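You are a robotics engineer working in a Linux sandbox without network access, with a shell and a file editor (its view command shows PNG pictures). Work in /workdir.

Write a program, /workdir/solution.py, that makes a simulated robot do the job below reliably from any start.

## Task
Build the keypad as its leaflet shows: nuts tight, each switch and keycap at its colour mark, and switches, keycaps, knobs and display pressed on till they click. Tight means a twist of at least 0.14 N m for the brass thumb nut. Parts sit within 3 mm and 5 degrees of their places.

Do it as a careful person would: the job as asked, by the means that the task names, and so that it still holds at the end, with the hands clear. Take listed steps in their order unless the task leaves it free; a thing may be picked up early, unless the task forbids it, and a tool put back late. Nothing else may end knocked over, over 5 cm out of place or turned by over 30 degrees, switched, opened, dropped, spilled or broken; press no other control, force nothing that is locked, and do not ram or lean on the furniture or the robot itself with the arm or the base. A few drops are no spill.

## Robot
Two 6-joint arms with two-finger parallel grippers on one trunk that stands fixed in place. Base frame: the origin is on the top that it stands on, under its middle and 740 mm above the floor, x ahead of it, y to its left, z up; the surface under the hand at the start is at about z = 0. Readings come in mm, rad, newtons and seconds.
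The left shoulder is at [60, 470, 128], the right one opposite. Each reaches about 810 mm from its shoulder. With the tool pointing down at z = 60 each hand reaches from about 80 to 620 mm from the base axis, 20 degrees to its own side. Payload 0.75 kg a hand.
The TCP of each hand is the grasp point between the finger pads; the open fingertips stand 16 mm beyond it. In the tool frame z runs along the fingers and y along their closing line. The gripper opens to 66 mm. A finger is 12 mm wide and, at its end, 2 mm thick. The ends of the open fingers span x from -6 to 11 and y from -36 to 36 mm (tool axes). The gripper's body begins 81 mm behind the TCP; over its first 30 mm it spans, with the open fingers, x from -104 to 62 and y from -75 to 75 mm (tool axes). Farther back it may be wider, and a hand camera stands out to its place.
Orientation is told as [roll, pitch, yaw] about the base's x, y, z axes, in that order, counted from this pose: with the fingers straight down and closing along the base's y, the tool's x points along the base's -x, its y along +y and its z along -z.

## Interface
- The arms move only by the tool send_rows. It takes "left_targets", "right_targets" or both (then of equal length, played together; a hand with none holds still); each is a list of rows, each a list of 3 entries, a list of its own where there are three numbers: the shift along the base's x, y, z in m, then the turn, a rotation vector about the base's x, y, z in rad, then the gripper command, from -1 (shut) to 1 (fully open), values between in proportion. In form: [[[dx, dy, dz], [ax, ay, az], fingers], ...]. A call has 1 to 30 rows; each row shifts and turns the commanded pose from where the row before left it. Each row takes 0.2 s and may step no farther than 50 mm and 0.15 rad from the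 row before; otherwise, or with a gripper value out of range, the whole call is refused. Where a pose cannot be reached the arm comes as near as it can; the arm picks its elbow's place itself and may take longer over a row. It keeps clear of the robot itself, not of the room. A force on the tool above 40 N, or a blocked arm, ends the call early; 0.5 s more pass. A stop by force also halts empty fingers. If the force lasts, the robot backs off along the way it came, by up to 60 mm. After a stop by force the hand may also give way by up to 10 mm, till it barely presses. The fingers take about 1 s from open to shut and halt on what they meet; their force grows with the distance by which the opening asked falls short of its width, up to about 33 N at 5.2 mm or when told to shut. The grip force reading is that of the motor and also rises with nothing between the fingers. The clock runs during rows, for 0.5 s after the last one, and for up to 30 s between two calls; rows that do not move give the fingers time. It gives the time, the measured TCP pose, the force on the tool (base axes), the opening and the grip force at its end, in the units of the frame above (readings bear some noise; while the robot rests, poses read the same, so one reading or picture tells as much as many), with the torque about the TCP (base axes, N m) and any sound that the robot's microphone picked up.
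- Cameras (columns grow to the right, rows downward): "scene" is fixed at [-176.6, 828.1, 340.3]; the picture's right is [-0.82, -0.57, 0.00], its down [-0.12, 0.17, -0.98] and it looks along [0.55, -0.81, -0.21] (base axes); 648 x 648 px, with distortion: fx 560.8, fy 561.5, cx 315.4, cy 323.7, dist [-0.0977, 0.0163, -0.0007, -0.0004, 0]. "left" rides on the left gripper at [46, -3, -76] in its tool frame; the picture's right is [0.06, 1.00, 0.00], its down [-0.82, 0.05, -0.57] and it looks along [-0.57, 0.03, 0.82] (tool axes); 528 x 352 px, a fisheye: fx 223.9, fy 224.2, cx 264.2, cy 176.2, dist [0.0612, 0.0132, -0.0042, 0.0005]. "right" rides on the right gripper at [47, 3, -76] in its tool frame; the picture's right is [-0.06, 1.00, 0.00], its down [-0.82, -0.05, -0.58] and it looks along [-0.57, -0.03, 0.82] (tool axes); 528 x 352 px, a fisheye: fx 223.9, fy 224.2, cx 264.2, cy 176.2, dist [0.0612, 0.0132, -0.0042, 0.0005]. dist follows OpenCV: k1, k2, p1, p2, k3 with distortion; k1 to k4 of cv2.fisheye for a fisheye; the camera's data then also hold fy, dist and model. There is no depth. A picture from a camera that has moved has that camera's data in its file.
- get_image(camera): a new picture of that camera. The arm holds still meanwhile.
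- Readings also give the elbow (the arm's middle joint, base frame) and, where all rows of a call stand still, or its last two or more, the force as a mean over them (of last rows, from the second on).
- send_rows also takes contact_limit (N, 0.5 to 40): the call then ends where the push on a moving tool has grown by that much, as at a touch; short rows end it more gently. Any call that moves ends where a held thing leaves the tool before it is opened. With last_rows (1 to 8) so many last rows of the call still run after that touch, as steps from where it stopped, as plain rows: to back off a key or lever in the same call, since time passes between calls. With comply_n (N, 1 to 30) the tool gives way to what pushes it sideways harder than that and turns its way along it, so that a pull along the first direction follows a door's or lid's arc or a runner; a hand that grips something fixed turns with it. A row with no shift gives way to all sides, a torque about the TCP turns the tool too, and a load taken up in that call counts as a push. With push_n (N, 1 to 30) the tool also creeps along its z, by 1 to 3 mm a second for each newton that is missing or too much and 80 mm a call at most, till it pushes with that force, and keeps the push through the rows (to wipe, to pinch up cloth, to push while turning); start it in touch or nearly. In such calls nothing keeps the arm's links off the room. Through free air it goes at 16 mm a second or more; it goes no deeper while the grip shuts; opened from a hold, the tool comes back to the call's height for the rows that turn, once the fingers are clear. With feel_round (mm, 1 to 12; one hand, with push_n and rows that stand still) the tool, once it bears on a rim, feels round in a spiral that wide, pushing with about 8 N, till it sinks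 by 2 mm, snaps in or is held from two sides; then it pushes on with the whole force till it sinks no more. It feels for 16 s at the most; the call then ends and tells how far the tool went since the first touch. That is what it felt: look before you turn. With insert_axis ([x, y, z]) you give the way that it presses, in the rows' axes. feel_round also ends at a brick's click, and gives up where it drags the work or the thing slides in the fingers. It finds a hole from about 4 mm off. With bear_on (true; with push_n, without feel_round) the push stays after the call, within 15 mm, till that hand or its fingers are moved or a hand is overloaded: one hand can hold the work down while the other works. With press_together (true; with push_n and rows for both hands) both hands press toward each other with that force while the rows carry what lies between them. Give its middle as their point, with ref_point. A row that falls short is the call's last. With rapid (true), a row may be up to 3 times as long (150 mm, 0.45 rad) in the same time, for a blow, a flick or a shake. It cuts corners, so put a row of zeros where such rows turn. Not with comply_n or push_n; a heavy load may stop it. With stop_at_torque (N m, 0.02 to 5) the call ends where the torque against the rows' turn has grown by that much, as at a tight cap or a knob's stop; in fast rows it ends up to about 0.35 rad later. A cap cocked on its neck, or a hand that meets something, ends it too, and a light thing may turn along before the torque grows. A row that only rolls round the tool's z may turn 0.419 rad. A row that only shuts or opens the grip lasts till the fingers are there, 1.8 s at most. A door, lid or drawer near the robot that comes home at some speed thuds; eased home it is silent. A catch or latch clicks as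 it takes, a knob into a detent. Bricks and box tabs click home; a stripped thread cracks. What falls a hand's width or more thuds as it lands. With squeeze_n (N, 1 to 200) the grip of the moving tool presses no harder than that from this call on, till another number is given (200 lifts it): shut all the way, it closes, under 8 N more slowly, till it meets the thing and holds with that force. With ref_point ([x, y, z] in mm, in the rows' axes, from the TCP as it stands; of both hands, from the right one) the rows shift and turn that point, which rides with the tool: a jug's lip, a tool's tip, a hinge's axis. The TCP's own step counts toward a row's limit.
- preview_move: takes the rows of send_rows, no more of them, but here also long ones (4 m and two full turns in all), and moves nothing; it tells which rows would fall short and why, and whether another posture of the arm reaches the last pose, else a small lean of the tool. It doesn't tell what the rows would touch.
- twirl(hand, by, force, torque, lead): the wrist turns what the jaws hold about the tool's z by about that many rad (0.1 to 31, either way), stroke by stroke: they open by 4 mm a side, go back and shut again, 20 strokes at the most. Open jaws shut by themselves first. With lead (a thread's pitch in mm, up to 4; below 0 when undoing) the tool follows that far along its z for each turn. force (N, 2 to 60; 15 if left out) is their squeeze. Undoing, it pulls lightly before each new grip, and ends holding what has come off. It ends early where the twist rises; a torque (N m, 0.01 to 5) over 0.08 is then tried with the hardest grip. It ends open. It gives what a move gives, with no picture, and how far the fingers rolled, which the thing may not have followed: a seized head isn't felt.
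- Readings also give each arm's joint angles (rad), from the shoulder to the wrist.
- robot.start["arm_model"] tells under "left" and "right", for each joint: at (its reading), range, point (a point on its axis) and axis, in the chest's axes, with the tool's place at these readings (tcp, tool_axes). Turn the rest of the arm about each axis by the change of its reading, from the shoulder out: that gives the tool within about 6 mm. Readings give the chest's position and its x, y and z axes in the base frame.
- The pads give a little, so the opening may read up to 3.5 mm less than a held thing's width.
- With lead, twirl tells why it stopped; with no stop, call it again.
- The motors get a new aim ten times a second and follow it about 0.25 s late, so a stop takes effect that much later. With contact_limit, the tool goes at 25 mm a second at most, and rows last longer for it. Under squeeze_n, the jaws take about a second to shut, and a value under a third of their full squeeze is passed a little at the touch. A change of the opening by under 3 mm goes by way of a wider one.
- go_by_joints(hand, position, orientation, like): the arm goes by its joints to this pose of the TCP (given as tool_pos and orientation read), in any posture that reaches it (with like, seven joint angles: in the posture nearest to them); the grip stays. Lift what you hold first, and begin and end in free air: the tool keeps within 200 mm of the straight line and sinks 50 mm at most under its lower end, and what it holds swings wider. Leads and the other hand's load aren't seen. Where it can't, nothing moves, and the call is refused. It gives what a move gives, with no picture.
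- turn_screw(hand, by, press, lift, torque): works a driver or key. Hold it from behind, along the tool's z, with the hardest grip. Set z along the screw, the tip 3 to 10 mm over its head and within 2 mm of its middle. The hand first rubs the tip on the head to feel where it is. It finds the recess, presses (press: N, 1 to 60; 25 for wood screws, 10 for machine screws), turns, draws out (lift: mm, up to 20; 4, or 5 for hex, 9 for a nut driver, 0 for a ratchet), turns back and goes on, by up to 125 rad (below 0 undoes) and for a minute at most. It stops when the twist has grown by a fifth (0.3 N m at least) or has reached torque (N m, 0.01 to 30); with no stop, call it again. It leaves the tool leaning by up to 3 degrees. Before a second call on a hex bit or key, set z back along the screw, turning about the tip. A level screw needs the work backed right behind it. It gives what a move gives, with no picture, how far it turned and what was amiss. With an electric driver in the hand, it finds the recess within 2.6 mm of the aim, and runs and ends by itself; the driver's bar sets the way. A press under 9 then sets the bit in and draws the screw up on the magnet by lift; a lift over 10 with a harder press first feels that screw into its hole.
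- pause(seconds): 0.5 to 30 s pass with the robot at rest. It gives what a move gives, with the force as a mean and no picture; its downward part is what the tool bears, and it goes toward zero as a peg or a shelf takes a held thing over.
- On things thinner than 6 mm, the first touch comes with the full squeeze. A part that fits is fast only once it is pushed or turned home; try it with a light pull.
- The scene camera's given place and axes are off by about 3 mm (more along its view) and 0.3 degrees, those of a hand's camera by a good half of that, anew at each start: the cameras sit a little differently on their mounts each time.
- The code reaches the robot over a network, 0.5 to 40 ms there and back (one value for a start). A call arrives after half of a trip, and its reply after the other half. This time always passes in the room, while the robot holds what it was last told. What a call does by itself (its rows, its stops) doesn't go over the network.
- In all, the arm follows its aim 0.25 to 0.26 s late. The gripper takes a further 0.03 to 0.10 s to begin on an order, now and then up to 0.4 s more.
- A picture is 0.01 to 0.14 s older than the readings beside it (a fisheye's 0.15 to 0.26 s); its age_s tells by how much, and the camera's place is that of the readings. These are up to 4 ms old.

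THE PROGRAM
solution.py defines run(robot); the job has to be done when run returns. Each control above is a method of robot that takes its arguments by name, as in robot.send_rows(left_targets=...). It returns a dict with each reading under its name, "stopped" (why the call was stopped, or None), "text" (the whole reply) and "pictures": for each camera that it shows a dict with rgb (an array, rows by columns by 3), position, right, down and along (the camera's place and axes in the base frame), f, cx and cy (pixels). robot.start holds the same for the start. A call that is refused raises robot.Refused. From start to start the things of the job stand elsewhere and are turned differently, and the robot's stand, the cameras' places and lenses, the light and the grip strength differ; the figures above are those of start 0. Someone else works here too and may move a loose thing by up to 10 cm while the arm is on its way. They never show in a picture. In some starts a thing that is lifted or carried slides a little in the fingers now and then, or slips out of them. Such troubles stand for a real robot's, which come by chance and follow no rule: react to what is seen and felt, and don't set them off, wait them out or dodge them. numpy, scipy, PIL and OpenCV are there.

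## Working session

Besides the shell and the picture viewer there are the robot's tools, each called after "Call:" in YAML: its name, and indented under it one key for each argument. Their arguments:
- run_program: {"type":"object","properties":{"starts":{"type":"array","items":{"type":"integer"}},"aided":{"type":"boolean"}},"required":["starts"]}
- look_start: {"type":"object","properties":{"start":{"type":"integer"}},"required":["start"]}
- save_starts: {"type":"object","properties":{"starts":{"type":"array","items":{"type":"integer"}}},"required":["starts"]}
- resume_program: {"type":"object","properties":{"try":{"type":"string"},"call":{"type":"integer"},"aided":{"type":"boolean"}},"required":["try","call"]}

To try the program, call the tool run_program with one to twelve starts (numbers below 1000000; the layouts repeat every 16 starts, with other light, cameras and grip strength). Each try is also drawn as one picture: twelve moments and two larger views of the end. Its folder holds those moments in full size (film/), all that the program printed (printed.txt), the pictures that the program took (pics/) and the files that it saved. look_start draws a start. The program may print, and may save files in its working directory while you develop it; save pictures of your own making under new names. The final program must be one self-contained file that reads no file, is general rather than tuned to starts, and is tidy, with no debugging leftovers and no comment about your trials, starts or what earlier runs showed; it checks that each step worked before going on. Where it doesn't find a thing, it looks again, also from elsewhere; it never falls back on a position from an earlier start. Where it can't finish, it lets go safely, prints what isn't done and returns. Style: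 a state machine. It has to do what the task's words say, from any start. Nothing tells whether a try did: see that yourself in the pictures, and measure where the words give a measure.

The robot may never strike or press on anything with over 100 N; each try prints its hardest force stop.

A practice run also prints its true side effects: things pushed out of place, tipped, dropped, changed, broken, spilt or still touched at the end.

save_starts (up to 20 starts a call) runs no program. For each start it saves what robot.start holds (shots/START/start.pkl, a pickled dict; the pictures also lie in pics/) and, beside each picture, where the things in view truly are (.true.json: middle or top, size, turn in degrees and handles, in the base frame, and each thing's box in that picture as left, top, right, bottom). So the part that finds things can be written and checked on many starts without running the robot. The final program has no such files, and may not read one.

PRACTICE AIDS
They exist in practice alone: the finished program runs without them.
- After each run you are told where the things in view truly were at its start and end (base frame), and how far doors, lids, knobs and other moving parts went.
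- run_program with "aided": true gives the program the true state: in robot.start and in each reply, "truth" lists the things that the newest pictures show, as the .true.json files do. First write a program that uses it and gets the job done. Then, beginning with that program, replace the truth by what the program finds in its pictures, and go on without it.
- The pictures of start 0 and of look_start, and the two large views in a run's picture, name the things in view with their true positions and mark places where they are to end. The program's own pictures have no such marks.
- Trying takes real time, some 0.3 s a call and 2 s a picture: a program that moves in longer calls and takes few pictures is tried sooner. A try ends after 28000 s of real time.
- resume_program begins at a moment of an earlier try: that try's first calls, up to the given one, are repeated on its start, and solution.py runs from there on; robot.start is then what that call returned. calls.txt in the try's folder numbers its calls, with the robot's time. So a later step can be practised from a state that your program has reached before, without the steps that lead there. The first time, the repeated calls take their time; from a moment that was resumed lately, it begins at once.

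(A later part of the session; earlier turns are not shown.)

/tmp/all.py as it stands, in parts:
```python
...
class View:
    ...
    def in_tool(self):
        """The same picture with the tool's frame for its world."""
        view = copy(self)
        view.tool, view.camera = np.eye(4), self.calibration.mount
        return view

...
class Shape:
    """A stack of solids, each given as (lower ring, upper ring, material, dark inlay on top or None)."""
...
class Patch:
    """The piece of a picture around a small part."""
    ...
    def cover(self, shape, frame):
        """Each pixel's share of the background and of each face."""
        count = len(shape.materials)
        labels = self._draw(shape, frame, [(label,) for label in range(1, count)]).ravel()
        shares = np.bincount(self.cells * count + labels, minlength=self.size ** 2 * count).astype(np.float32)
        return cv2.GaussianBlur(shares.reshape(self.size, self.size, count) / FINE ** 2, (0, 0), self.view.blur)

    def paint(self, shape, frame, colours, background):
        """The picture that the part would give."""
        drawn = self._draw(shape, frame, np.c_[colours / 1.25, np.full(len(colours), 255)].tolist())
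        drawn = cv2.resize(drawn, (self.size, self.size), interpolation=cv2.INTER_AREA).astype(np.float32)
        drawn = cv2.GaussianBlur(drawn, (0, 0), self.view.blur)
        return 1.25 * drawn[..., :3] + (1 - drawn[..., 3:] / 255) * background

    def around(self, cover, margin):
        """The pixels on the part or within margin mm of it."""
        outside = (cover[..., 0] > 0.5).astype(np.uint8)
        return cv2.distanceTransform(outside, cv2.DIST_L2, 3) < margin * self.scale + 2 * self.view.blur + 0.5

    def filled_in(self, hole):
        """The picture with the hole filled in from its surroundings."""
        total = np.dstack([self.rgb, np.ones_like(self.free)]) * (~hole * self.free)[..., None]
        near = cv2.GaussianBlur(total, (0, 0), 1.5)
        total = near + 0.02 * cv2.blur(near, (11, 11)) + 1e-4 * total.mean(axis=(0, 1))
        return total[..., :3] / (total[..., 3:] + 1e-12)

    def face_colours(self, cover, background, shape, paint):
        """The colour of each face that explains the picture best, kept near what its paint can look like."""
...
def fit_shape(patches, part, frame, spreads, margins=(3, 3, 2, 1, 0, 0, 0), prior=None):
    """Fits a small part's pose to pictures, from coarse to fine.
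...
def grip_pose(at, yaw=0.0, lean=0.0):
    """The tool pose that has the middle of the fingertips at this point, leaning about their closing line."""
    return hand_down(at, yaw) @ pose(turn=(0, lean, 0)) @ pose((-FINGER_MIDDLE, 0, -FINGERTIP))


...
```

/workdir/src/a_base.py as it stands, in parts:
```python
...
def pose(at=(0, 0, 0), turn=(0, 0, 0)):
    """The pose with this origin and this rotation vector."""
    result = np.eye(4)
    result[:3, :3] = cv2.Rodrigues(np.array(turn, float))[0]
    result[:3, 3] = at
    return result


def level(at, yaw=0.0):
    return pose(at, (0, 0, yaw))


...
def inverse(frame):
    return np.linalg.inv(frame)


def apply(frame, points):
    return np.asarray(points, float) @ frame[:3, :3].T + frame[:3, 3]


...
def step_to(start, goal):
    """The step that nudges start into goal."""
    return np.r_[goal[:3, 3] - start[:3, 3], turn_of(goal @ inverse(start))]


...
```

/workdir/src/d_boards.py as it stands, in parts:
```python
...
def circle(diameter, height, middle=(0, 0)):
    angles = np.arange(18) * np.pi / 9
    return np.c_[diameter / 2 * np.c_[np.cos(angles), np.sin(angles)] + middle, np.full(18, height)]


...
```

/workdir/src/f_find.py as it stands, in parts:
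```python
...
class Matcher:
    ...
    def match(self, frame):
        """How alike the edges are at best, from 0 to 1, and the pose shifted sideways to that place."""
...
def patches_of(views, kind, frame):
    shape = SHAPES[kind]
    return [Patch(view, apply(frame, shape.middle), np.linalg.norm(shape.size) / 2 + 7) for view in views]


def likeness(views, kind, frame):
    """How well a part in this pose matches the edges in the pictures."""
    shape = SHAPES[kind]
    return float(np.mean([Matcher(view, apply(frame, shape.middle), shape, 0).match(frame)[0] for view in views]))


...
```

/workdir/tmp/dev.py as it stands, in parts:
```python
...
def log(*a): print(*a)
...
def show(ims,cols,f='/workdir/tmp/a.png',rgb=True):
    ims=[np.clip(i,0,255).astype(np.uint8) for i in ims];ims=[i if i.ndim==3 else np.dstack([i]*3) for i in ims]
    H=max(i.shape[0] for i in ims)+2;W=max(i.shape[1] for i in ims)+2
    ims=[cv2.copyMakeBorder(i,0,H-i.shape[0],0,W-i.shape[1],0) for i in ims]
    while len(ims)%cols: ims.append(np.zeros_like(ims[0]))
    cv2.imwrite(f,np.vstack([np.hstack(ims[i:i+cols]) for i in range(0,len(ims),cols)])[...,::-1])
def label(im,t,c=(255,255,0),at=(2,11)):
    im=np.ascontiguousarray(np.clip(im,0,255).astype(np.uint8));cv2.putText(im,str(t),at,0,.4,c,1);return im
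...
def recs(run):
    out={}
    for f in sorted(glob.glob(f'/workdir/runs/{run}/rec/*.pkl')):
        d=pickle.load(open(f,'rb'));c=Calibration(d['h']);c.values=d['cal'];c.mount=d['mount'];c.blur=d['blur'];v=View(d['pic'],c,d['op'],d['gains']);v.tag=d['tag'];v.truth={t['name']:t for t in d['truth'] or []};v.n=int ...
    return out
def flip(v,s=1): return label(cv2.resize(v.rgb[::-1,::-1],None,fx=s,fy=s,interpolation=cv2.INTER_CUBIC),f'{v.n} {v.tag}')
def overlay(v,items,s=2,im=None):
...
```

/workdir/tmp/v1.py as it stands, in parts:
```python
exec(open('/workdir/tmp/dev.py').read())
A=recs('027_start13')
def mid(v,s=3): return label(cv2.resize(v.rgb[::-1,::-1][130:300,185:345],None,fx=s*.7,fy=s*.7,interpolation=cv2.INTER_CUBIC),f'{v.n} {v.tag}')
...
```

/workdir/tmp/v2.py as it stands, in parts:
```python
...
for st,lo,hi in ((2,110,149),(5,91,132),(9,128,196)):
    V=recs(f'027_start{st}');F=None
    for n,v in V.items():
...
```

View /workdir/tmp/a.png

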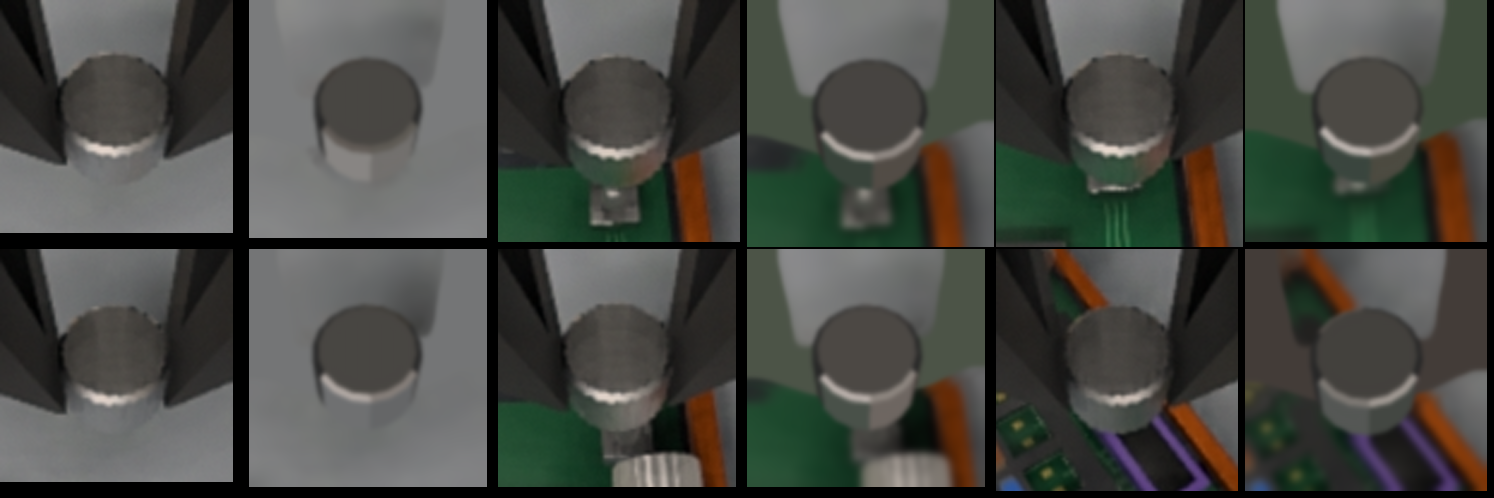

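```bash
cd /workdir; cat > tmp/v3.py <<'E'
exec(open('/workdir/tmp/dev.py').read())
import re
def K(d=18.8,h=14,c=1.0,e=1.0): return Shape([(circle(d,0),circle(d,h-c),BODY,None),(circle(d,h-c),circle(d-2*e,h),BODY,None)],0,(0,25,90),True)
def resid(v,S,F,reg=None):
    p=Patch(v,apply(F,(0,0,7)),21);cov=p.cover(S,F);r=p.around(cov,0);bg=p.filled_in(r);col=p.face_colours(cov,bg,S,'grey');im=p.paint(S,F,col,bg)
    reg=p.around(p.cover(K(21,15),F),0)
    return p,im,np.mean(np.log1p(np.sum((im-p.rgb)**2,2)[reg&(p.free>0)]/300))
sets=[]
for st in (13,15):
    V=recs(f'027_start{st}');L=open(f'runs/027_start{st}/log.txt').read().split('\n')
    for i,l in enumerate(L):
        m=re.match(r"  inspect \('knob', 'grey'\) \[(.*?)\] \[(.*?)\] .*?\} \[(.*?)\] \[(.*?)\]",l)
        if m and L[i+1].startswith('pick') and L[i+4].startswith('  pre') and abs(float(m[4].split()[0]))<8:
            ns=[int(x) for x in m[2].split(',')]+[int(L[i+k].split()[1][1:]) for k in (3,4)]
            sets.append(([V[n] for n in ns],np.array(m[3].split(),float)));print(st,ns,m[3])
for g in [(18.8,14,1,1),(19.4,14,1,1),(20,14,1,1),(20.6,14,1,1),(20,13,1,1),(20,15,1,1),(20,14,.6,.6),(20,14,1.5,1.5),(20,14,1.2,.6),(20,14,.6,1.2)]:
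    S=SHAPES['knob']=K(*g);R=[];Z=[]
    for vs,at in sets:
        F=level((*at[:2],8));F=fit_shape(patches_of(vs,'knob',F),('knob','grey'),F,(4,4,6,0,0,0),(2,1,1,0,0,0));R.append(np.mean([resid(v,S,F)[2] for v in vs]));Z.append(F[2,3])
    print(g,'%.3f'%np.mean(R),np.round(R,2),np.round(Z,1))
E
python3 tmp/v3.py; grep -h "^  pre" runs/027_start1[35]/log.txt | awk '{print $2,$(NF-4),$(NF-5),$NF}' | head -0; grep -h -B1 -A3 "pick_part \(purple\|red\|brass\)" runs/027_start1[35]/log.txt | grep "^  pre" | cut -c1-70 | head -20
```

```text
13 [337, 339, 341]  387.2 -335.5    8. 
13 [400, 402, 404]  413.9 -241.9    8. 
13 [456, 458, 461, 463]  258.  -194.8    4.4
15 [398, 400, 403]  407.1 -324.2    8. 
15 [440, 443, 446, 448]  458.5 -295.3    5.5
15 [504, 506, 508, 510]  364.5 -181.6    7.6
15 [595, 597, 599, 601]  305.1 -199.     5.9
(18.8, 14, 1, 1) 0.512 [0.38 0.29 0.68 0.36 0.71 0.61 0.55] [10.4 11.7  7.7  8.4  9.5  8.6  8.8]
(19.4, 14, 1, 1) 0.512 [0.4  0.28 0.67 0.35 0.72 0.62 0.55] [ 9.4 10.   7.4  9.   8.6  8.6  8. ]
(20, 14, 1, 1) 0.545 [0.44 0.32 0.68 0.37 0.76 0.65 0.61] [ 8.2 10.3  7.2  8.7  8.5  8.8  8.9]
(20.6, 14, 1, 1) 0.592 [0.46 0.4  0.72 0.42 0.8  0.69 0.66] [ 7.1 10.3  7.1  8.2  8.4  8.7  9.5]
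(20, 13, 1, 1) 0.536 [0.43 0.31 0.67 0.37 0.74 0.63 0.6 ] [ 8.9 10.7  8.1  9.3  9.3  9.7  9.6]
(20, 15, 1, 1) 0.552 [0.45 0.3  0.69 0.38 0.77 0.65 0.62] [7.4 8.6 6.3 7.5 7.7 8.1 8. ]
(20, 14, 0.6, 0.6) 0.593 [0.47 0.36 0.71 0.41 0.82 0.7  0.68] [6.9 9.4 6.8 7.6 8.3 8.6 9.1]
(20, 14, 1.5, 1.5) 0.512 [0.44 0.28 0.66 0.36 0.7  0.61 0.54] [10.2  9.8  7.9  9.5  9.   8.8  8.2]
(20, 14, 1.2, 0.6) 0.612 [0.48 0.35 0.74 0.44 0.84 0.71 0.71] [6.7 9.9 7.4 8.4 8.9 8.9 9.5]
(20, 14, 0.6, 1.2) 0.528 [0.43 0.28 0.67 0.36 0.72 0.64 0.59] [8.8 8.6 7.1 8.5 8.3 8.3 8.5]
  pre #311 [ 454.3 -302.9    7.4] [  0.    0.  177.4] 1.02
  pre #313 [ 454.1 -302.9    7.9] [  0.    0.  177.3] 1.00
  pre #516 [ 185.6 -301.8    6.6] [ 156.4  -86.  -144.2] 0.68
  pre #539 [ 273.5 -288.6    9.9] [-178.3   83.7    1.6] 0.36
  pre #546 [ 272.5 -288.    11.1] [-178.9   85.2    1. ] 0.80
  pre #548 [ 272.4 -288.1   11.3] [177.1  84.8  -3.3] 0.84
  pre #569 [ 270.7 -299.4    6.9] [   0.     0.  -179.7] 0.92
  pre #572 [ 270.3 -299.4    7. ] [  0.    0.  179.9] 0.91
  pre #747 [ 373.  -217.5    7.4] [0. 0. 0.] 1.00
  pre #749 [ 373.1 -217.4    7.9] [0. 0. 0.] 0.97
  pre #859 [ 364.5 -130.3    4.8] [0. 0. 0.] 1.08
  pre #861 [ 364.7 -130.2    5.4] [0. 0. 0.] 1.05
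  pre #362 [ 357.4 -335.7    8.7] [ 0.   0.  15.5] 0.89
  pre #365 [ 357.2 -336.    10.5] [ 0.   0.  15.7] 0.89
  pre #637 [ 253.5 -299.5    7.5] [ 0.  0. -1.] 0.48
  pre #641 [ 254.4 -299.4    6.8] [ 0.   0.  -0.6] 0.55
  pre #667 [ 282.9 -302.4    6.4] [  0.    0.  -87.9] 0.76
  pre #669 [ 282.9 -303.     7.6] [  0.    0.  -87.7] 1.00
  pre #807 [ 349.3 -233.     7.7] [ 0.   0.  77.1] 1.04
  pre #809 [ 349.3 -233.1    8.3] [ 0.   0.  76.8] 0.97
```

```bash
cd /workdir; cat > tmp/v3.py <<'E'
exec(open('/workdir/tmp/dev.py').read())
A=recs('027_start13');B=recs('027_start15')
def K(d=18.8,h=14,c=1.0,e=1.0): return Shape([(circle(d,0),circle(d,h-c),BODY,None),(circle(d,h-c),circle(d-2*e,h),BODY,None)],0,(0,25,90))
H=inverse(grip_pose((0,0,3)));ims=[]
def resid(v,S,F):
    p=Patch(v,apply(F,S.middle),20);cov=p.cover(S,F);reg=p.around(cov,0);bg=p.filled_in(reg);col=p.face_colours(cov,bg,S,'grey');im=p.paint(S,F,col,bg)
    return p,im,np.sqrt(np.mean(((im-p.rgb)*p.free[...,None])[reg]**2))
for V,n in [(A,353),(A,355),(A,357),(A,411),(A,416),(B,411),(B,413),(B,426),(B,456),(B,521),(B,523),(B,612)]:
    v=V[n].in_tool();o=[]
    for S in (K(19.4,14,1.2,1.2),K(20,14,1.2,1.2),K(20,14,1,1),K(20,14,1.5,1.5)):
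        SHAPES['knob']=S
        fits=[fit_shape(patches_of([v],'knob',H),('knob','grey'),pose((dx,0,0))@H,(4,1,4,0,0,0),(0,0,0,0,0),H) for dx in (-1.5,0,1.5)]
        F=min(fits,key=lambda F:resid(v,S,F)[2]);p,im,r=resid(v,S,F)
        o.append('%s %.1f %.2f'%(step_to(H,F)[[0,2]].round(1),r,likeness([v],'knob',F)))
        if len(o)==2: ims+=[cv2.resize(i[::-1,::-1],None,fx=1.7,fy=1.7,interpolation=cv2.INTER_CUBIC) for i in (p.rgb,im)]
    print(n,'%.2f'%v.blur,*o)
def mid(v,s=1.05): return label(cv2.resize(v.rgb[::-1,::-1][140:300,185:345],None,fx=s,fy=s,interpolation=cv2.INTER_CUBIC),f'{v.n} {v.tag}')
ims+=[mid(A[n]) for n in (456,458,461,463)]+[mid(B[n]) for n in (440,443,446,448,504,506,508,510,595,597,599,601)]
show(ims,8)
E
python3 tmp/v3.py
```

```text
353 0.95 [ 0.1 -3.8] 12.4 0.41 [-1.1 -1.7] 12.5 0.41 [-1.4 -1.2] 12.2 0.41 [-0.6 -2.6] 12.5 0.41
355 0.95 [ 0.2 -4. ] 12.4 0.47 [-0.7 -2.5] 12.1 0.48 [-1.1 -1.7] 12.3 0.47 [-0.6 -2.6] 12.5 0.47
357 0.95 [-0.4 -2.6] 13.2 0.44 [-1.  -1.9] 13.1 0.45 [-1.3 -1.2] 12.6 0.43 [-0.6 -2.7] 13.7 0.45
411 0.95 [-1.  -1.3] 12.8 0.34 [-2.4  1.3] 12.9 0.34 [-2.3  0.8] 13.0 0.33 [-1.7  0. ] 13.0 0.34
416 0.95 [-0.3 -2.8] 11.5 0.42 [-1.4 -0.9] 11.5 0.41 [-1.8 -0.1] 11.7 0.40 [-0.9 -1.9] 11.8 0.41
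411 1.12 [-1.3  0.3] 14.5 0.42 [-1.9  1.5] 14.7 0.42 [-0.6 -0.2] 15.1 0.45 [-2.2  1.5] 14.3 0.41
413 1.12 [ 1.2 -2.2] 20.2 0.42 [ 0.2 -0.6] 20.4 0.42 [ 0.5 -1. ] 20.6 0.42 [ 0.3 -1.1] 20.3 0.40
426 1.12 [-1. -0.] 14.4 0.38 [-1.5  0.9] 14.1 0.37 [-1.2  0.9] 14.7 0.38 [-1.9  0.9] 14.0 0.36
456 1.12 [-1.7  0.1] 12.7 0.39 [-2.1  1.1] 13.3 0.39 [-1.2  0.1] 13.9 0.42 [-2.9  1.8] 12.6 0.38
521 1.12 [ 1.2 -2.8] 11.4 0.39 [ 0.5 -1.8] 10.9 0.40 [ 0.2 -1.2] 11.0 0.39 [ 0.7 -1.9] 11.4 0.40
523 1.12 [ 2.1 -4.6] 13.0 0.48 [ 0.4 -1.3] 12.8 0.48 [ 0.6 -1.9] 12.9 0.48 [ 1.1 -2.9] 13.3 0.48
612 1.12 [ 0.9 -2.7] 11.4 0.40 [-0.  -1.2] 11.1 0.40 [-0.7  0.1] 11.4 0.39 [-1.8  3.4] 11.7 0.32
```

View /workdir/tmp/a.png

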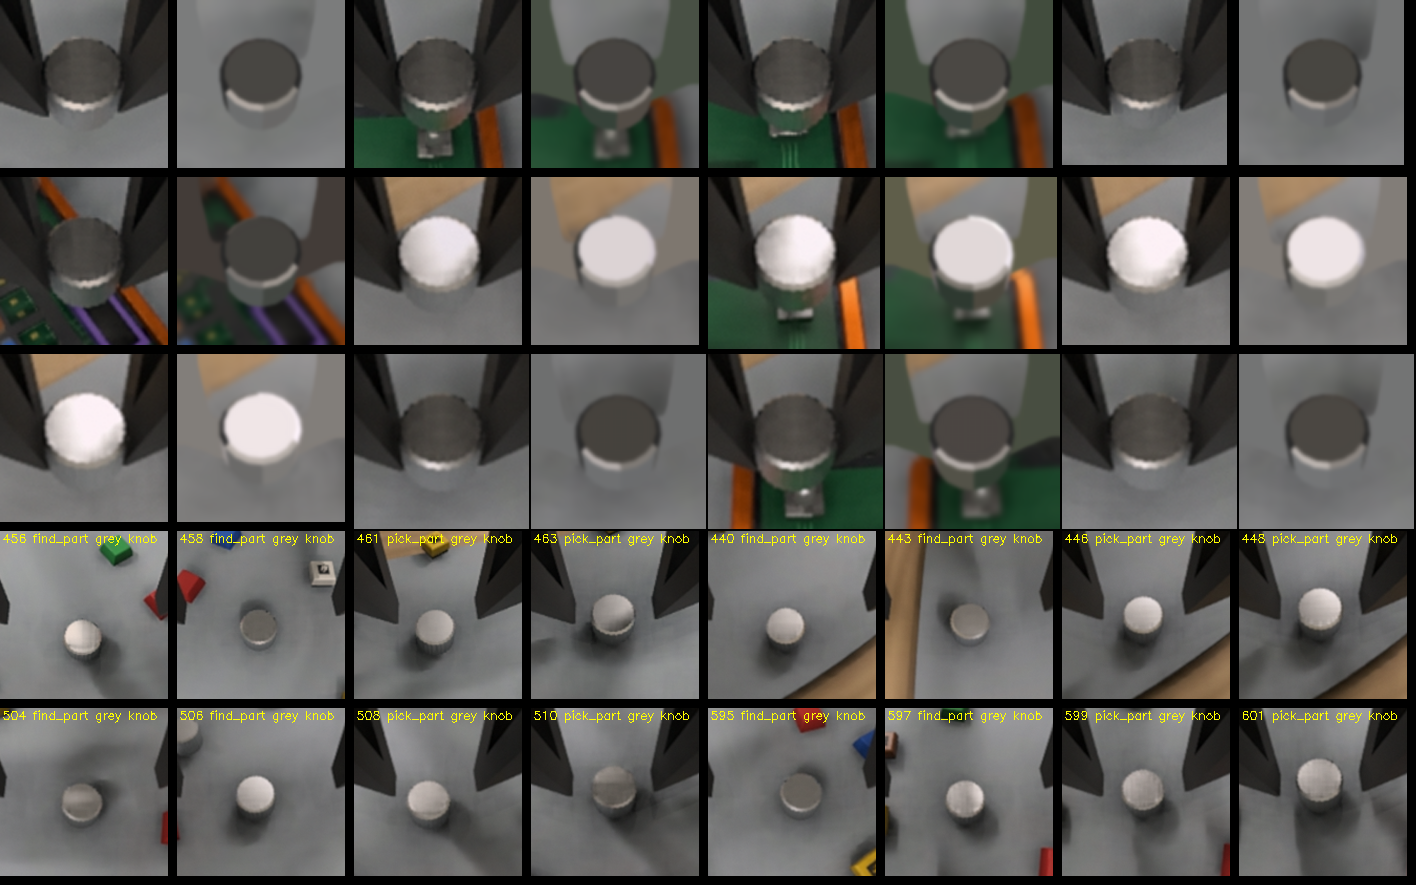

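```bash
cd /workdir; ls; wc -l src/*.py; cat solution.py; cat tmp/harness.py
```

```text
pics
runs
shots
solution.py
src
start0
tmp
   160 src/a_base.py
   164 src/b_view.py
    84 src/c_align.py
   203 src/d_boards.py
   207 src/e_small.py
   239 src/f_find.py
   279 src/m_arm.py
    60 src/n_survey.py
   140 src/o_plan.py
   647 src/p_job.py
  2183 total
exec(open('/workdir/tmp/harness.py').read())
MOST_FAILURES=3
def run(robot):
    def prepare(J):
        keep=('red','white') if start_no()%2 else ('brown','green')
        J.to_do=[s for s in J.to_do if s.board or s.kind in('nut','knob','display') or s.part[1] in keep]
        J.to_do.sort(key=lambda s:0 if s.board else 1 if s.kind in('knob','display') else 2 if s.kind!='nut' else 3)
    dev_run(robot,prepare)
# dev harness: exec'd inside solution.py during development
exec(open('/workdir/tmp/dev.py').read())
import re,traceback
LOG=open('log.txt','w')
def log(*a): print(*a,file=LOG,flush=True)
def start_no(): return int(os.getcwd().split('start')[-1].split('_')[0])
def text(r): return ' '.join(l for l in r['text'].split('\n') if not re.match(r'(left_|right_|chest|time:|stops so far|hardest press|(left|right) joints allow)',l)).strip()[:200]
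def ps(F): return '%s %s'%(F[:3,3].round(1),np.degrees(Rotation.from_matrix(F[:3,:3]).as_euler('xyz')).round(1))
class Spy:
    def __init__(s,robot): s.r=robot;s.start=robot.start;s.n=0;s.truth={};s.Refused=robot.Refused;s.last=None;s.time=0;s.tag=''
    def __getattr__(s,name):
        f=getattr(s.r,name)
        def call(**k):
            r=f(**k);s.n+=1;s.last=r;s.time=r.get('time',s.time)
            for t in r.get('truth') or []: s.truth[t['name']]=t
            if name!='get_image' and text(r): log('  #%d'%s.n,name,{a:b for a,b in k.items() if a.startswith('stop')} or '','|',text(r))
            return r
        return call
def _look(a):
    r=a.robot.get_image(camera=a.side);p=r['pictures'][a.side]
    d=dict(h=a.side,pic=p,tag=a.robot.tag,op=float(a.reading('opening')),truth=r.get('truth'),cal=a.calibration.values.copy(),mount=a.calibration.mount,gains=a.gains,blur=a.calibration.blur)
    os.makedirs('rec',exist_ok=True);pickle.dump(d,open('rec/%04d.pkl'%a.robot.n,'wb'))
    v=View(p,a.calibration,float(a.reading('opening')),a.gains);v.n=a.robot.n;return v
Arm.look=_look
def traced(cls):
    import functools
    for name in 'survey clear_way move_case fetch_board lay_board put_board_back check_board find_part pick_part set_part_down check_hold align_part press_part press_from_above check_part run_nut_down take_nut_anew tighten_nut recover lose_part finish take_back final_check'.split():
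        if not hasattr(cls,name): continue
        def wrap_(f,name):
            @functools.wraps(f)
            def g(s):
                s.robot.tag=name+' '+(s.step.name if s.to_do else '');log('%s #%d t=%.0f cpu=%.0f wall=%.0f'%(s.robot.tag,s.robot.n,s.robot.time,time.process_time(),time.time()-T0));return f(s)
            return g
        setattr(cls,name,wrap_(getattr(cls,name),name))
T0=time.time();traced(Job)
def dev_run(robot,prepare=None):
    import contextlib
    J=Job(Spy(robot))
    if prepare: prepare(J)
    try:
        with contextlib.redirect_stdout(LOG): J.run()
    except Exception: log(traceback.format_exc())
    log('END t=%.0f'%J.robot.time)
```

```bash
cd /workdir; cat src/a_base.py src/b_view.py src/c_align.py
```

```text
"""Builds the keypad: boards onto the case, nuts, switches, keycaps, display and knobs.

Lengths are in mm, angles in rad, poses are 4 x 4 matrices. A part's own frame has its origin in
the middle of its underside, x along the key row (red to yellow) and y toward the orange rim.
"""
from collections import namedtuple
from copy import copy
from itertools import product, takewhile

import cv2
import numpy as np
from scipy.spatial.transform import Rotation
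from scipy.special import ndtri
from scipy.stats import theilslopes

cv2.setNumThreads(1)


# ---------------------------------------------------------------- poses

def pose(at=(0, 0, 0), turn=(0, 0, 0)):
    """The pose with this origin and this rotation vector."""
    result = np.eye(4)
    result[:3, :3] = cv2.Rodrigues(np.array(turn, float))[0]
    result[:3, 3] = at
    return result


def level(at, yaw=0.0):
    return pose(at, (0, 0, yaw))


def hand_down(at, yaw=0.0):
    """The tool pose with the fingers straight down."""
    return level(at, yaw) @ np.diag([-1.0, 1.0, -1.0, 1.0])


def inverse(frame):
    return np.linalg.inv(frame)


def apply(frame, points):
    return np.asarray(points, float) @ frame[:3, :3].T + frame[:3, 3]


def turn_of(frame):
    return Rotation.from_matrix(frame[:3, :3]).as_rotvec()


def yaw_of(frame):
    return np.arctan2(frame[1, 0], frame[0, 0])


def tilt_of(frame):
    return np.arccos(np.clip(frame[2, 2], -1, 1))


def wrap(angle, period=2 * np.pi):
    return (angle + period / 2) % period - period / 2


def nudged(frame, step):
    """The frame shifted by step[:3] and turned about its own origin by step[3:], in outer axes."""
    result = pose(turn=step[3:]) @ frame
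    result[:3, 3] = frame[:3, 3] + step[:3]
    return result


def step_to(start, goal):
    """The step that nudges start into goal."""
    return np.r_[goal[:3, 3] - start[:3, 3], turn_of(goal @ inverse(start))]


def unit(vectors):
    return vectors / (np.linalg.norm(vectors, axis=-1, keepdims=True) + 1e-12)


def first(entry):
    return entry[0]


def jacobian(function, values, steps):
    """The function's value and its slopes by finite differences."""
    here = function(values)
    columns = [(function(values + step * axis) - here) / step for step, axis in zip(steps, np.eye(len(values)))]
    return here, np.array(columns).T


def robust_step(slopes, errors, scale, offsets, spreads):
    """A Gauss-Newton step under a Cauchy loss, with a Gaussian prior that pulls the offsets to zero."""
    weighted = slopes.T / (scale ** 2 + errors ** 2)
    prior = 1 / np.asarray(spreads, float) ** 2
    return -np.linalg.solve(weighted @ slopes + np.diag(prior), weighted @ errors + prior * offsets)


# ---------------------------------------------------------------- arm geometry

SHOULDERS = {"left": np.array([60.0, 470.0, 128.0]), "right": np.array([60.0, -470.0, 128.0])}
LINKS = [((0, 0, 0), 2), ((0, 0, 0), 1), ((59.55, 0, 300), 1), ((0, 0, 300), 2), ((0, 0, 0), 1), ((0, 0, 0), 2)]
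WRIST_TO_TCP = 199.8
MOUNTS = {"left": pose((46.5, -2.8, -76.48), np.radians([-28.10, -26.45, 83.61])),
          "right": pose((46.42, 2.8, -76.28), np.radians([-26.89, -28.56, 90.22]))}


def chain(side, joints):
    """The tool's pose, and the axis and place of each joint."""
    frame, axes, places = pose(SHOULDERS[side]), [], []
    for angle, (offset, axis) in zip(joints, LINKS):
        frame = frame @ pose(offset, angle * np.eye(3)[axis])
        axes.append(frame[:3, axis])
        places.append(frame[:3, 3])
    return frame @ pose((0, 0, WRIST_TO_TCP)), np.array(axes), np.array(places)


def joints_for(side, tool):
    """The joint angles of a tool pose with the elbow up, or None out of reach."""
    wrist = tool[:3, 3] - WRIST_TO_TCP * tool[:3, 2] - SHOULDERS[side]
    upper, lower, crook = np.hypot(59.55, 300), 300.0, np.arctan2(59.55, 300)
    span = np.linalg.norm(wrist)
    if not 60 < span < upper + lower:
        return None
    bend = np.arccos((span ** 2 - upper ** 2 - lower ** 2) / (2 * upper * lower))
    lean = np.arccos(wrist[2] / span) - np.arctan2(lower * np.sin(bend), upper + lower * np.cos(bend))
    swing = np.arctan2(wrist[1], wrist[0])
    rest = (inverse(level((0, 0, 0), swing) @ pose(turn=(0, lean + bend, 0))) @ tool)[:3, :3]
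    return np.array([swing, lean - crook, bend + crook, np.arctan2(rest[1, 2], rest[0, 2]),
                     np.arccos(np.clip(rest[2, 2], -1, 1)), np.arctan2(rest[2, 1], -rest[2, 0])])


class Calibration:
    """How an arm's true pose differs from its readings, where its camera truly sits and how it blurs."""

    # Joint offsets, sag of shoulder and elbow, lean and height of the stand.
    SPREADS = np.array([0.02, 0.02, 0.02, 0.05, 0.05, 0.05, 0.008, 0.008, 0.004, 0.004, 1.0])

    def __init__(self, side):
        self.side = side
        self.values = np.zeros(len(self.SPREADS))
        self.mount, self.blur = MOUNTS[side], 1.0

    def true_pose(self, joints, values=None):
        values = self.values if values is None else values
        forearm = np.sin(joints[1] + joints[2])
        sag = [0, values[6] * (np.sin(joints[1] + 0.2) + 0.6 * forearm - 1), values[7] * (forearm - 0.8), 0, 0, 0]
        shoulder = SHOULDERS[self.side]
        stand = pose(shoulder + (0, 0, values[10]), (values[8], values[9], 0)) @ pose(-shoulder)
        return stand @ chain(self.side, joints + values[:6] + sag)[0]

    def to_true(self, read):
        return self.true_pose(joints_for(self.side, read))

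    def to_read(self, true):
        """The pose that the readings show when the tool is truly here, or None out of reach."""
        read = true
        for _ in range(6):
            joints = joints_for(self.side, read)
            if joints is None:
                return None
            read = read @ inverse(self.true_pose(joints)) @ true
        return read


# ---------------------------------------------------------------- pictures

FINGERTIP = 16.2      # how far the fingertips stand beyond the TCP
FINGER_MIDDLE = 3.5   # the tool x of the middle of the fingertips
# The outline of the +y finger as its camera sees it, y counted from the pad.
FINGER_OUTLINE = np.array([(13.67, 13.44, -10), (8.46, 2, 16.16), (8.46, 0, 16.16), (-1.35, 0, 16.16),
                           (-23.81, 6.31, -45)])
FINGER_ROOT = np.array([(-25, 5, -62), (-30, 6, -80), (-30, 70, -80), (21, 70, -50), (20.5, 40, -35), (19, 14, -33),
                        (18, 18, -22)])
MAT_GREY = 140.0


def sample(image, pixels):
    pixels = np.atleast_2d(pixels).astype(np.float32)
    grid = pixels if pixels.ndim == 3 else pixels[None]
    values = cv2.remap(image, grid, None, cv2.INTER_LINEAR, borderMode=cv2.BORDER_REPLICATE)
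    return values if pixels.ndim == 3 else values[0]


def trace(corners, step=4.0, margin=0.0):
    """Points along a line through the corners, and the line's direction at each."""
    points, directions = [], []
    for start, end in zip(corners[:-1], corners[1:]):
        length = np.linalg.norm(end - start)
        if length > 2 * margin:
            along = np.linspace(margin, length - margin, max(2, int(length / step)))
            points.append(start + np.outer(along / length, end - start))
            directions.append(np.tile((end - start) / length, (len(along), 1)))
    return np.vstack(points), np.vstack(directions)


def find_edges(score, pixels, normals, reach):
    """For each pixel: how far along its normal the score falls most steeply, and by how much."""
    steps = np.arange(-reach - 1.5, reach + 1.51, 0.5)
    profile = sample(score, pixels[:, None] + normals[:, None] * steps[None, :, None])
    fall, steps = profile[:, :-4] - profile[:, 4:], steps[2:-2]
    best = 1 + np.argmax((fall * (1 - 0.3 * (steps / reach) ** 2))[:, 1:-1], axis=1)
    before, peak, after = (fall[np.arange(len(pixels)), best + k] for k in (-1, 0, 1))
    shift = np.clip(0.5 * (before - after) / np.minimum(before - 2 * peak + after, -1e-6), -1, 1)
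    return steps[best] + 0.5 * shift, peak


class View:
    """A picture of a hand camera, with the arm's joints and opening at that moment."""

    def __init__(self, picture, calibration, opening, gains=(1, 1, 1)):
        self.calibration, self.opening = calibration, opening
        self.raw = np.asarray(picture["rgb"], np.uint8)
        self.focal = np.array([picture["f"], picture["fy"]])
        self.centre = np.array([picture["cx"], picture["cy"]])
        self.bend = np.array(picture["dist"][:4], float)
        camera = pose(picture["position"])
        camera[:3, :3] = Rotation.from_matrix(np.array([picture[k] for k in ("right", "down", "along")]).T).as_matrix()
        self.joints = joints_for(calibration.side, camera @ inverse(MOUNTS[calibration.side]))
        self.refresh(gains)

    def refresh(self, gains):
        """Takes over the white balance and the calibration as it now stands."""
        self.rgb = self.raw * np.asarray(gains, np.float32)
        self.tool = self.calibration.true_pose(self.joints)
        self.camera = self.tool @ self.calibration.mount
        self.blur = self.calibration.blur
        self.free = self._free_pixels()
        self.scores = {}

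    def _free_pixels(self):
        """1 where the picture shows the room, 0 on the fingers and outside the lens."""
        free = np.zeros(self.raw.shape[:2], np.uint8)
        cv2.circle(free, tuple(int(c) for c in self.centre), 250, 1, -1)
        free[[0, 1, -2, -1]] = 0
        outline = np.vstack([FINGER_OUTLINE, FINGER_ROOT, FINGER_OUTLINE[:1]])
        fingers = np.zeros_like(free)
        for sign in (1, -1):
            points = trace((outline + (0, self.opening / 2, 0)) * (1, sign, 1))[0]
            pixels = self.project(points, self.calibration.mount)
            cv2.fillPoly(fingers, [np.round(pixels * 8).astype(np.int32)], 1, shift=3)
        return (free & (1 - cv2.dilate(fingers, np.ones((3, 3), np.uint8)))).astype(np.float32)

    def blank(self, points, margin=3):
        """Leaves out the pixels of a thing in the hand."""
        hull = cv2.convexHull(np.round(self.project(points)).astype(np.int32))
        covered = cv2.fillConvexPoly(np.zeros(self.free.shape, np.uint8), hull, 1)
        self.free = self.free * (1 - cv2.dilate(covered, np.ones((2 * margin + 1, 2 * margin + 1), np.uint8)))

    def in_tool(self):
        """The same picture with the tool's frame for its world."""
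        view = copy(self)
        view.tool, view.camera = np.eye(4), self.calibration.mount
        return view

    def _bent(self, angle):
        return angle * (1 + angle ** 2 * np.polyval(self.bend[::-1], angle ** 2))

    def project(self, points, camera=None):
        camera = self.camera if camera is None else camera
        local = (points - camera[:3, 3]) @ camera[:3, :3]
        aside = np.hypot(local[..., 0], local[..., 1]) + 1e-9
        stretch = self._bent(np.minimum(np.arctan2(aside, local[..., 2]), 1.6)) / aside
        return self.centre + self.focal * local[..., :2] * stretch[..., None]

    def rays(self, pixels):
        """The direction of each pixel in the camera's own axes."""
        flat = (np.asarray(pixels, float) - self.centre) / self.focal
        radius = np.linalg.norm(flat, axis=-1, keepdims=True) + 1e-9
        angles = np.linspace(0, 1.5, 300)
        angle = np.interp(radius, self._bent(angles), angles)
        return np.concatenate([flat / radius * np.sin(angle), np.cos(angle)], axis=-1)

    def on_plane(self, rays, height, camera=None):
        """Where rays of this camera meet a level plane."""
        camera = self.camera if camera is None else camera
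        rays = rays @ camera[:3, :3].T
        return camera[:3, 3] + rays * ((height - camera[2, 3]) / np.minimum(rays[..., 2], -0.05))[..., None]

    def shows(self, pixels):
        return sample(self.free, pixels) > 0.99

    def edge_normals(self, points, directions, camera=None):
        """The pixels of points on edges, and unit normals toward the right of each edge's run."""
        pixels = self.project(points, camera)
        run = unit(self.project(points + 0.1 * directions, camera) - pixels)
        return pixels, np.c_[-run[:, 1], run[:, 0]]


def fit_mount(calibration, views):
    """Finds where the camera truly sits on the hand, and its blur, from the outline of the open fingers."""
    view = views[0]
    darkness = -np.percentile([v.raw.max(axis=2) for v in views], 60, axis=0).astype(np.float32)
    opening = np.mean([v.opening for v in views])
    points, directions = trace(FINGER_OUTLINE + (0, opening / 2, 0), step=1.5, margin=2.5)
    points, directions = np.vstack([points, points * (1, -1, 1)]), np.vstack([directions, directions * (-1, 1, -1)])
    nominal, shift = MOUNTS[calibration.side], np.zeros(6)
    for reach in (12, 12, 8, 5, 3, 2, 2):
        pixels, normals = view.edge_normals(points, directions, nudged(nominal, shift))
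        offsets, strength = find_edges(darkness, pixels, normals, reach)
        found = pixels + normals * offsets[:, None]

        def errors(values):
            return np.sum((view.project(points, nudged(nominal, values)) - found) * normals, axis=1)[strength > 15]

        here, slopes = jacobian(errors, shift, [0.01] * 3 + [1e-4] * 3)
        shift = shift + robust_step(slopes, here, reach / 3, shift, [1.7] * 3 + [0.002] * 3)
    calibration.mount = nudged(nominal, shift)
    contrast = sample(darkness, found - 4 * normals) - sample(darkness, found + 4 * normals)
    sharpness = np.median((strength / np.maximum(contrast, 1))[contrast > 40])
    calibration.blur = float(np.clip(1 / ndtri(0.5 + min(sharpness, 0.95) / 2) + 0.15, 0.7, 2.5))


def ground_grid(low, high, height, step):
    """A grid of points on a level plane; rows run along x, columns along y."""
    xs, ys = np.meshgrid(np.arange(low[0], high[0], step), np.arange(low[1], high[1], step), indexing="ij")
    return np.stack([xs, ys, np.full_like(xs, height, dtype=float)], axis=-1)


def white_balance(views):
    """The gains that turn the mat a neutral grey."""
    points, colours = ground_grid((260, -380), (440, 380), 8, 6.0).reshape(-1, 3), []
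    for view in views:
        pixels = view.project(points[np.linalg.norm(points - view.camera[:3, 3], axis=1) < 300])
        if len(pixels):
            colours.append(sample(view.raw, pixels)[view.shows(pixels)])
    return MAT_GREY / np.median(np.vstack(colours), axis=0)


# ---------------------------------------------------------------- first calibration from coloured outlines

# Hue range in degrees and least saturation of the strong colours.
HUES = {"red": (350, 372, 0.5), "pink": (320, 350, 0.4), "orange": (14, 35, 0.72), "yellow": (39, 60, 0.68),
        "green": (95, 165, 0.35), "blue": (200, 240, 0.5), "purple": (250, 290, 0.35)}
BENCH = np.array([(10, -580), (525, 450)])


def colour_mask(rgb, name):
    hue, saturation, value = cv2.split(cv2.cvtColor(rgb.astype(np.float32), cv2.COLOR_RGB2HSV))
    low, high, least = HUES[name]
    return (((hue - low) % 360 < high - low) & (saturation > least) & (value > 35)).astype(np.uint8)


def on_bench(points):
    return np.all((points[..., :2] > BENCH[0]) & (points[..., :2] < BENCH[1]), axis=-1)


def near_camera(view, points, ratio=1.25):
    """Whether points are seen from steeply enough above."""
    away = points - view.camera[:3, 3]
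    return np.hypot(away[..., 0], away[..., 1]) < -ratio * away[..., 2]


def align_views(calibration, views, heights):
    """Fits the calibration so that the outlines of coloured things fall together in all the views.

    heights gives, for each colour to be used, the height of its things and how unsure that is."""
    distances, outlines = [], []
    for view in views:
        distances.append([])
        rays, colours = [], []
        for index, (name, (height, _)) in enumerate(heights.items()):
            mask = cv2.morphologyEx(colour_mask(view.rgb, name), cv2.MORPH_OPEN, np.ones((2, 2), np.uint8))
            contours = [c for c in cv2.findContours(mask, cv2.RETR_EXTERNAL, cv2.CHAIN_APPROX_NONE)[0] if len(c) > 20]
            mask = cv2.drawContours(np.zeros_like(mask), contours, -1, 1, -1)
            inner = cv2.erode(mask, np.ones((3, 3), np.uint8))
            distances[-1].append(np.minimum(cv2.distanceTransform(1 - mask, cv2.DIST_L2, 5), 200)
                                 - cv2.distanceTransform(inner, cv2.DIST_L2, 5))
            for contour in contours:
                pixels = contour[::max(5, len(contour) // 30), 0]
                pixels = pixels[sample(cv2.blur(view.free, (5, 5)), pixels) > 0.99] if len(pixels) else pixels
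                points = view.on_plane(view.rays(pixels), height)
                rays.extend(view.rays(pixels[near_camera(view, points) & on_bench(points)]))
                colours.extend([index] * (len(rays) - len(colours)))
        outlines.append((np.reshape(rays, (-1, 3)), np.array(colours, int)))
    owner = np.concatenate([np.full(len(colours), i) for i, (_, colours) in enumerate(outlines)])
    colour = np.concatenate([colours for _, colours in outlines])
    levels, doubts = np.array(list(heights.values()), float).T
    count = len(calibration.values)
    spreads = np.r_[calibration.SPREADS, doubts]

    def scene(values):
        cameras = [calibration.true_pose(view.joints, values[:count]) @ calibration.mount for view in views]
        points = [view.on_plane(rays, (levels + values[count:])[colours], camera)
                  for view, camera, (rays, colours) in zip(views, cameras, outlines)]
        return cameras, np.vstack(points)

    values = np.r_[calibration.values, np.zeros(len(levels))]
    for scale in (16, 16, 12, 12, 8, 8, 6, 4, 4, 3, 2, 2, 1.5, 1.5, 1.5, 1.5):
        cameras, points = scene(values)
        pairs = []
        for i, view in enumerate(views):
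            pixels = view.project(points, cameras[i])
            usable = (owner != i) & view.shows(pixels) & near_camera(view, points)
            pairs += [(i, k, np.flatnonzero(usable & (colour == k))) for k in range(len(levels))]
        pairs = [pair for pair in pairs if len(pair[2])]
        chosen = [(i, k, index, views[i].project(points[index], cameras[i])) for i, k, index in pairs]
        gaps = np.concatenate([sample(distances[i][k], at) for i, k, _, at in chosen])
        uphill = np.vstack([np.array([sample(distances[i][k], at + d) - sample(distances[i][k], at - d)
                                      for d in np.eye(2)]).T / 2 for i, k, _, at in chosen])

        def along(trial):
            trial_cameras, trial_points = scene(trial)
            moved = np.vstack([views[i].project(trial_points[index], trial_cameras[i]) for i, _, index in pairs])
            return np.sum(moved * uphill, axis=1)

        slopes = jacobian(along, values, spreads / 100)[1]
        close = np.abs(gaps) < 4 * scale
        values = values + 1.3 * robust_step(slopes[close], gaps[close], scale, values, spreads / 4)
    calibration.values = values[:count]
    return np.mean(np.abs(gaps) < 2)
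```

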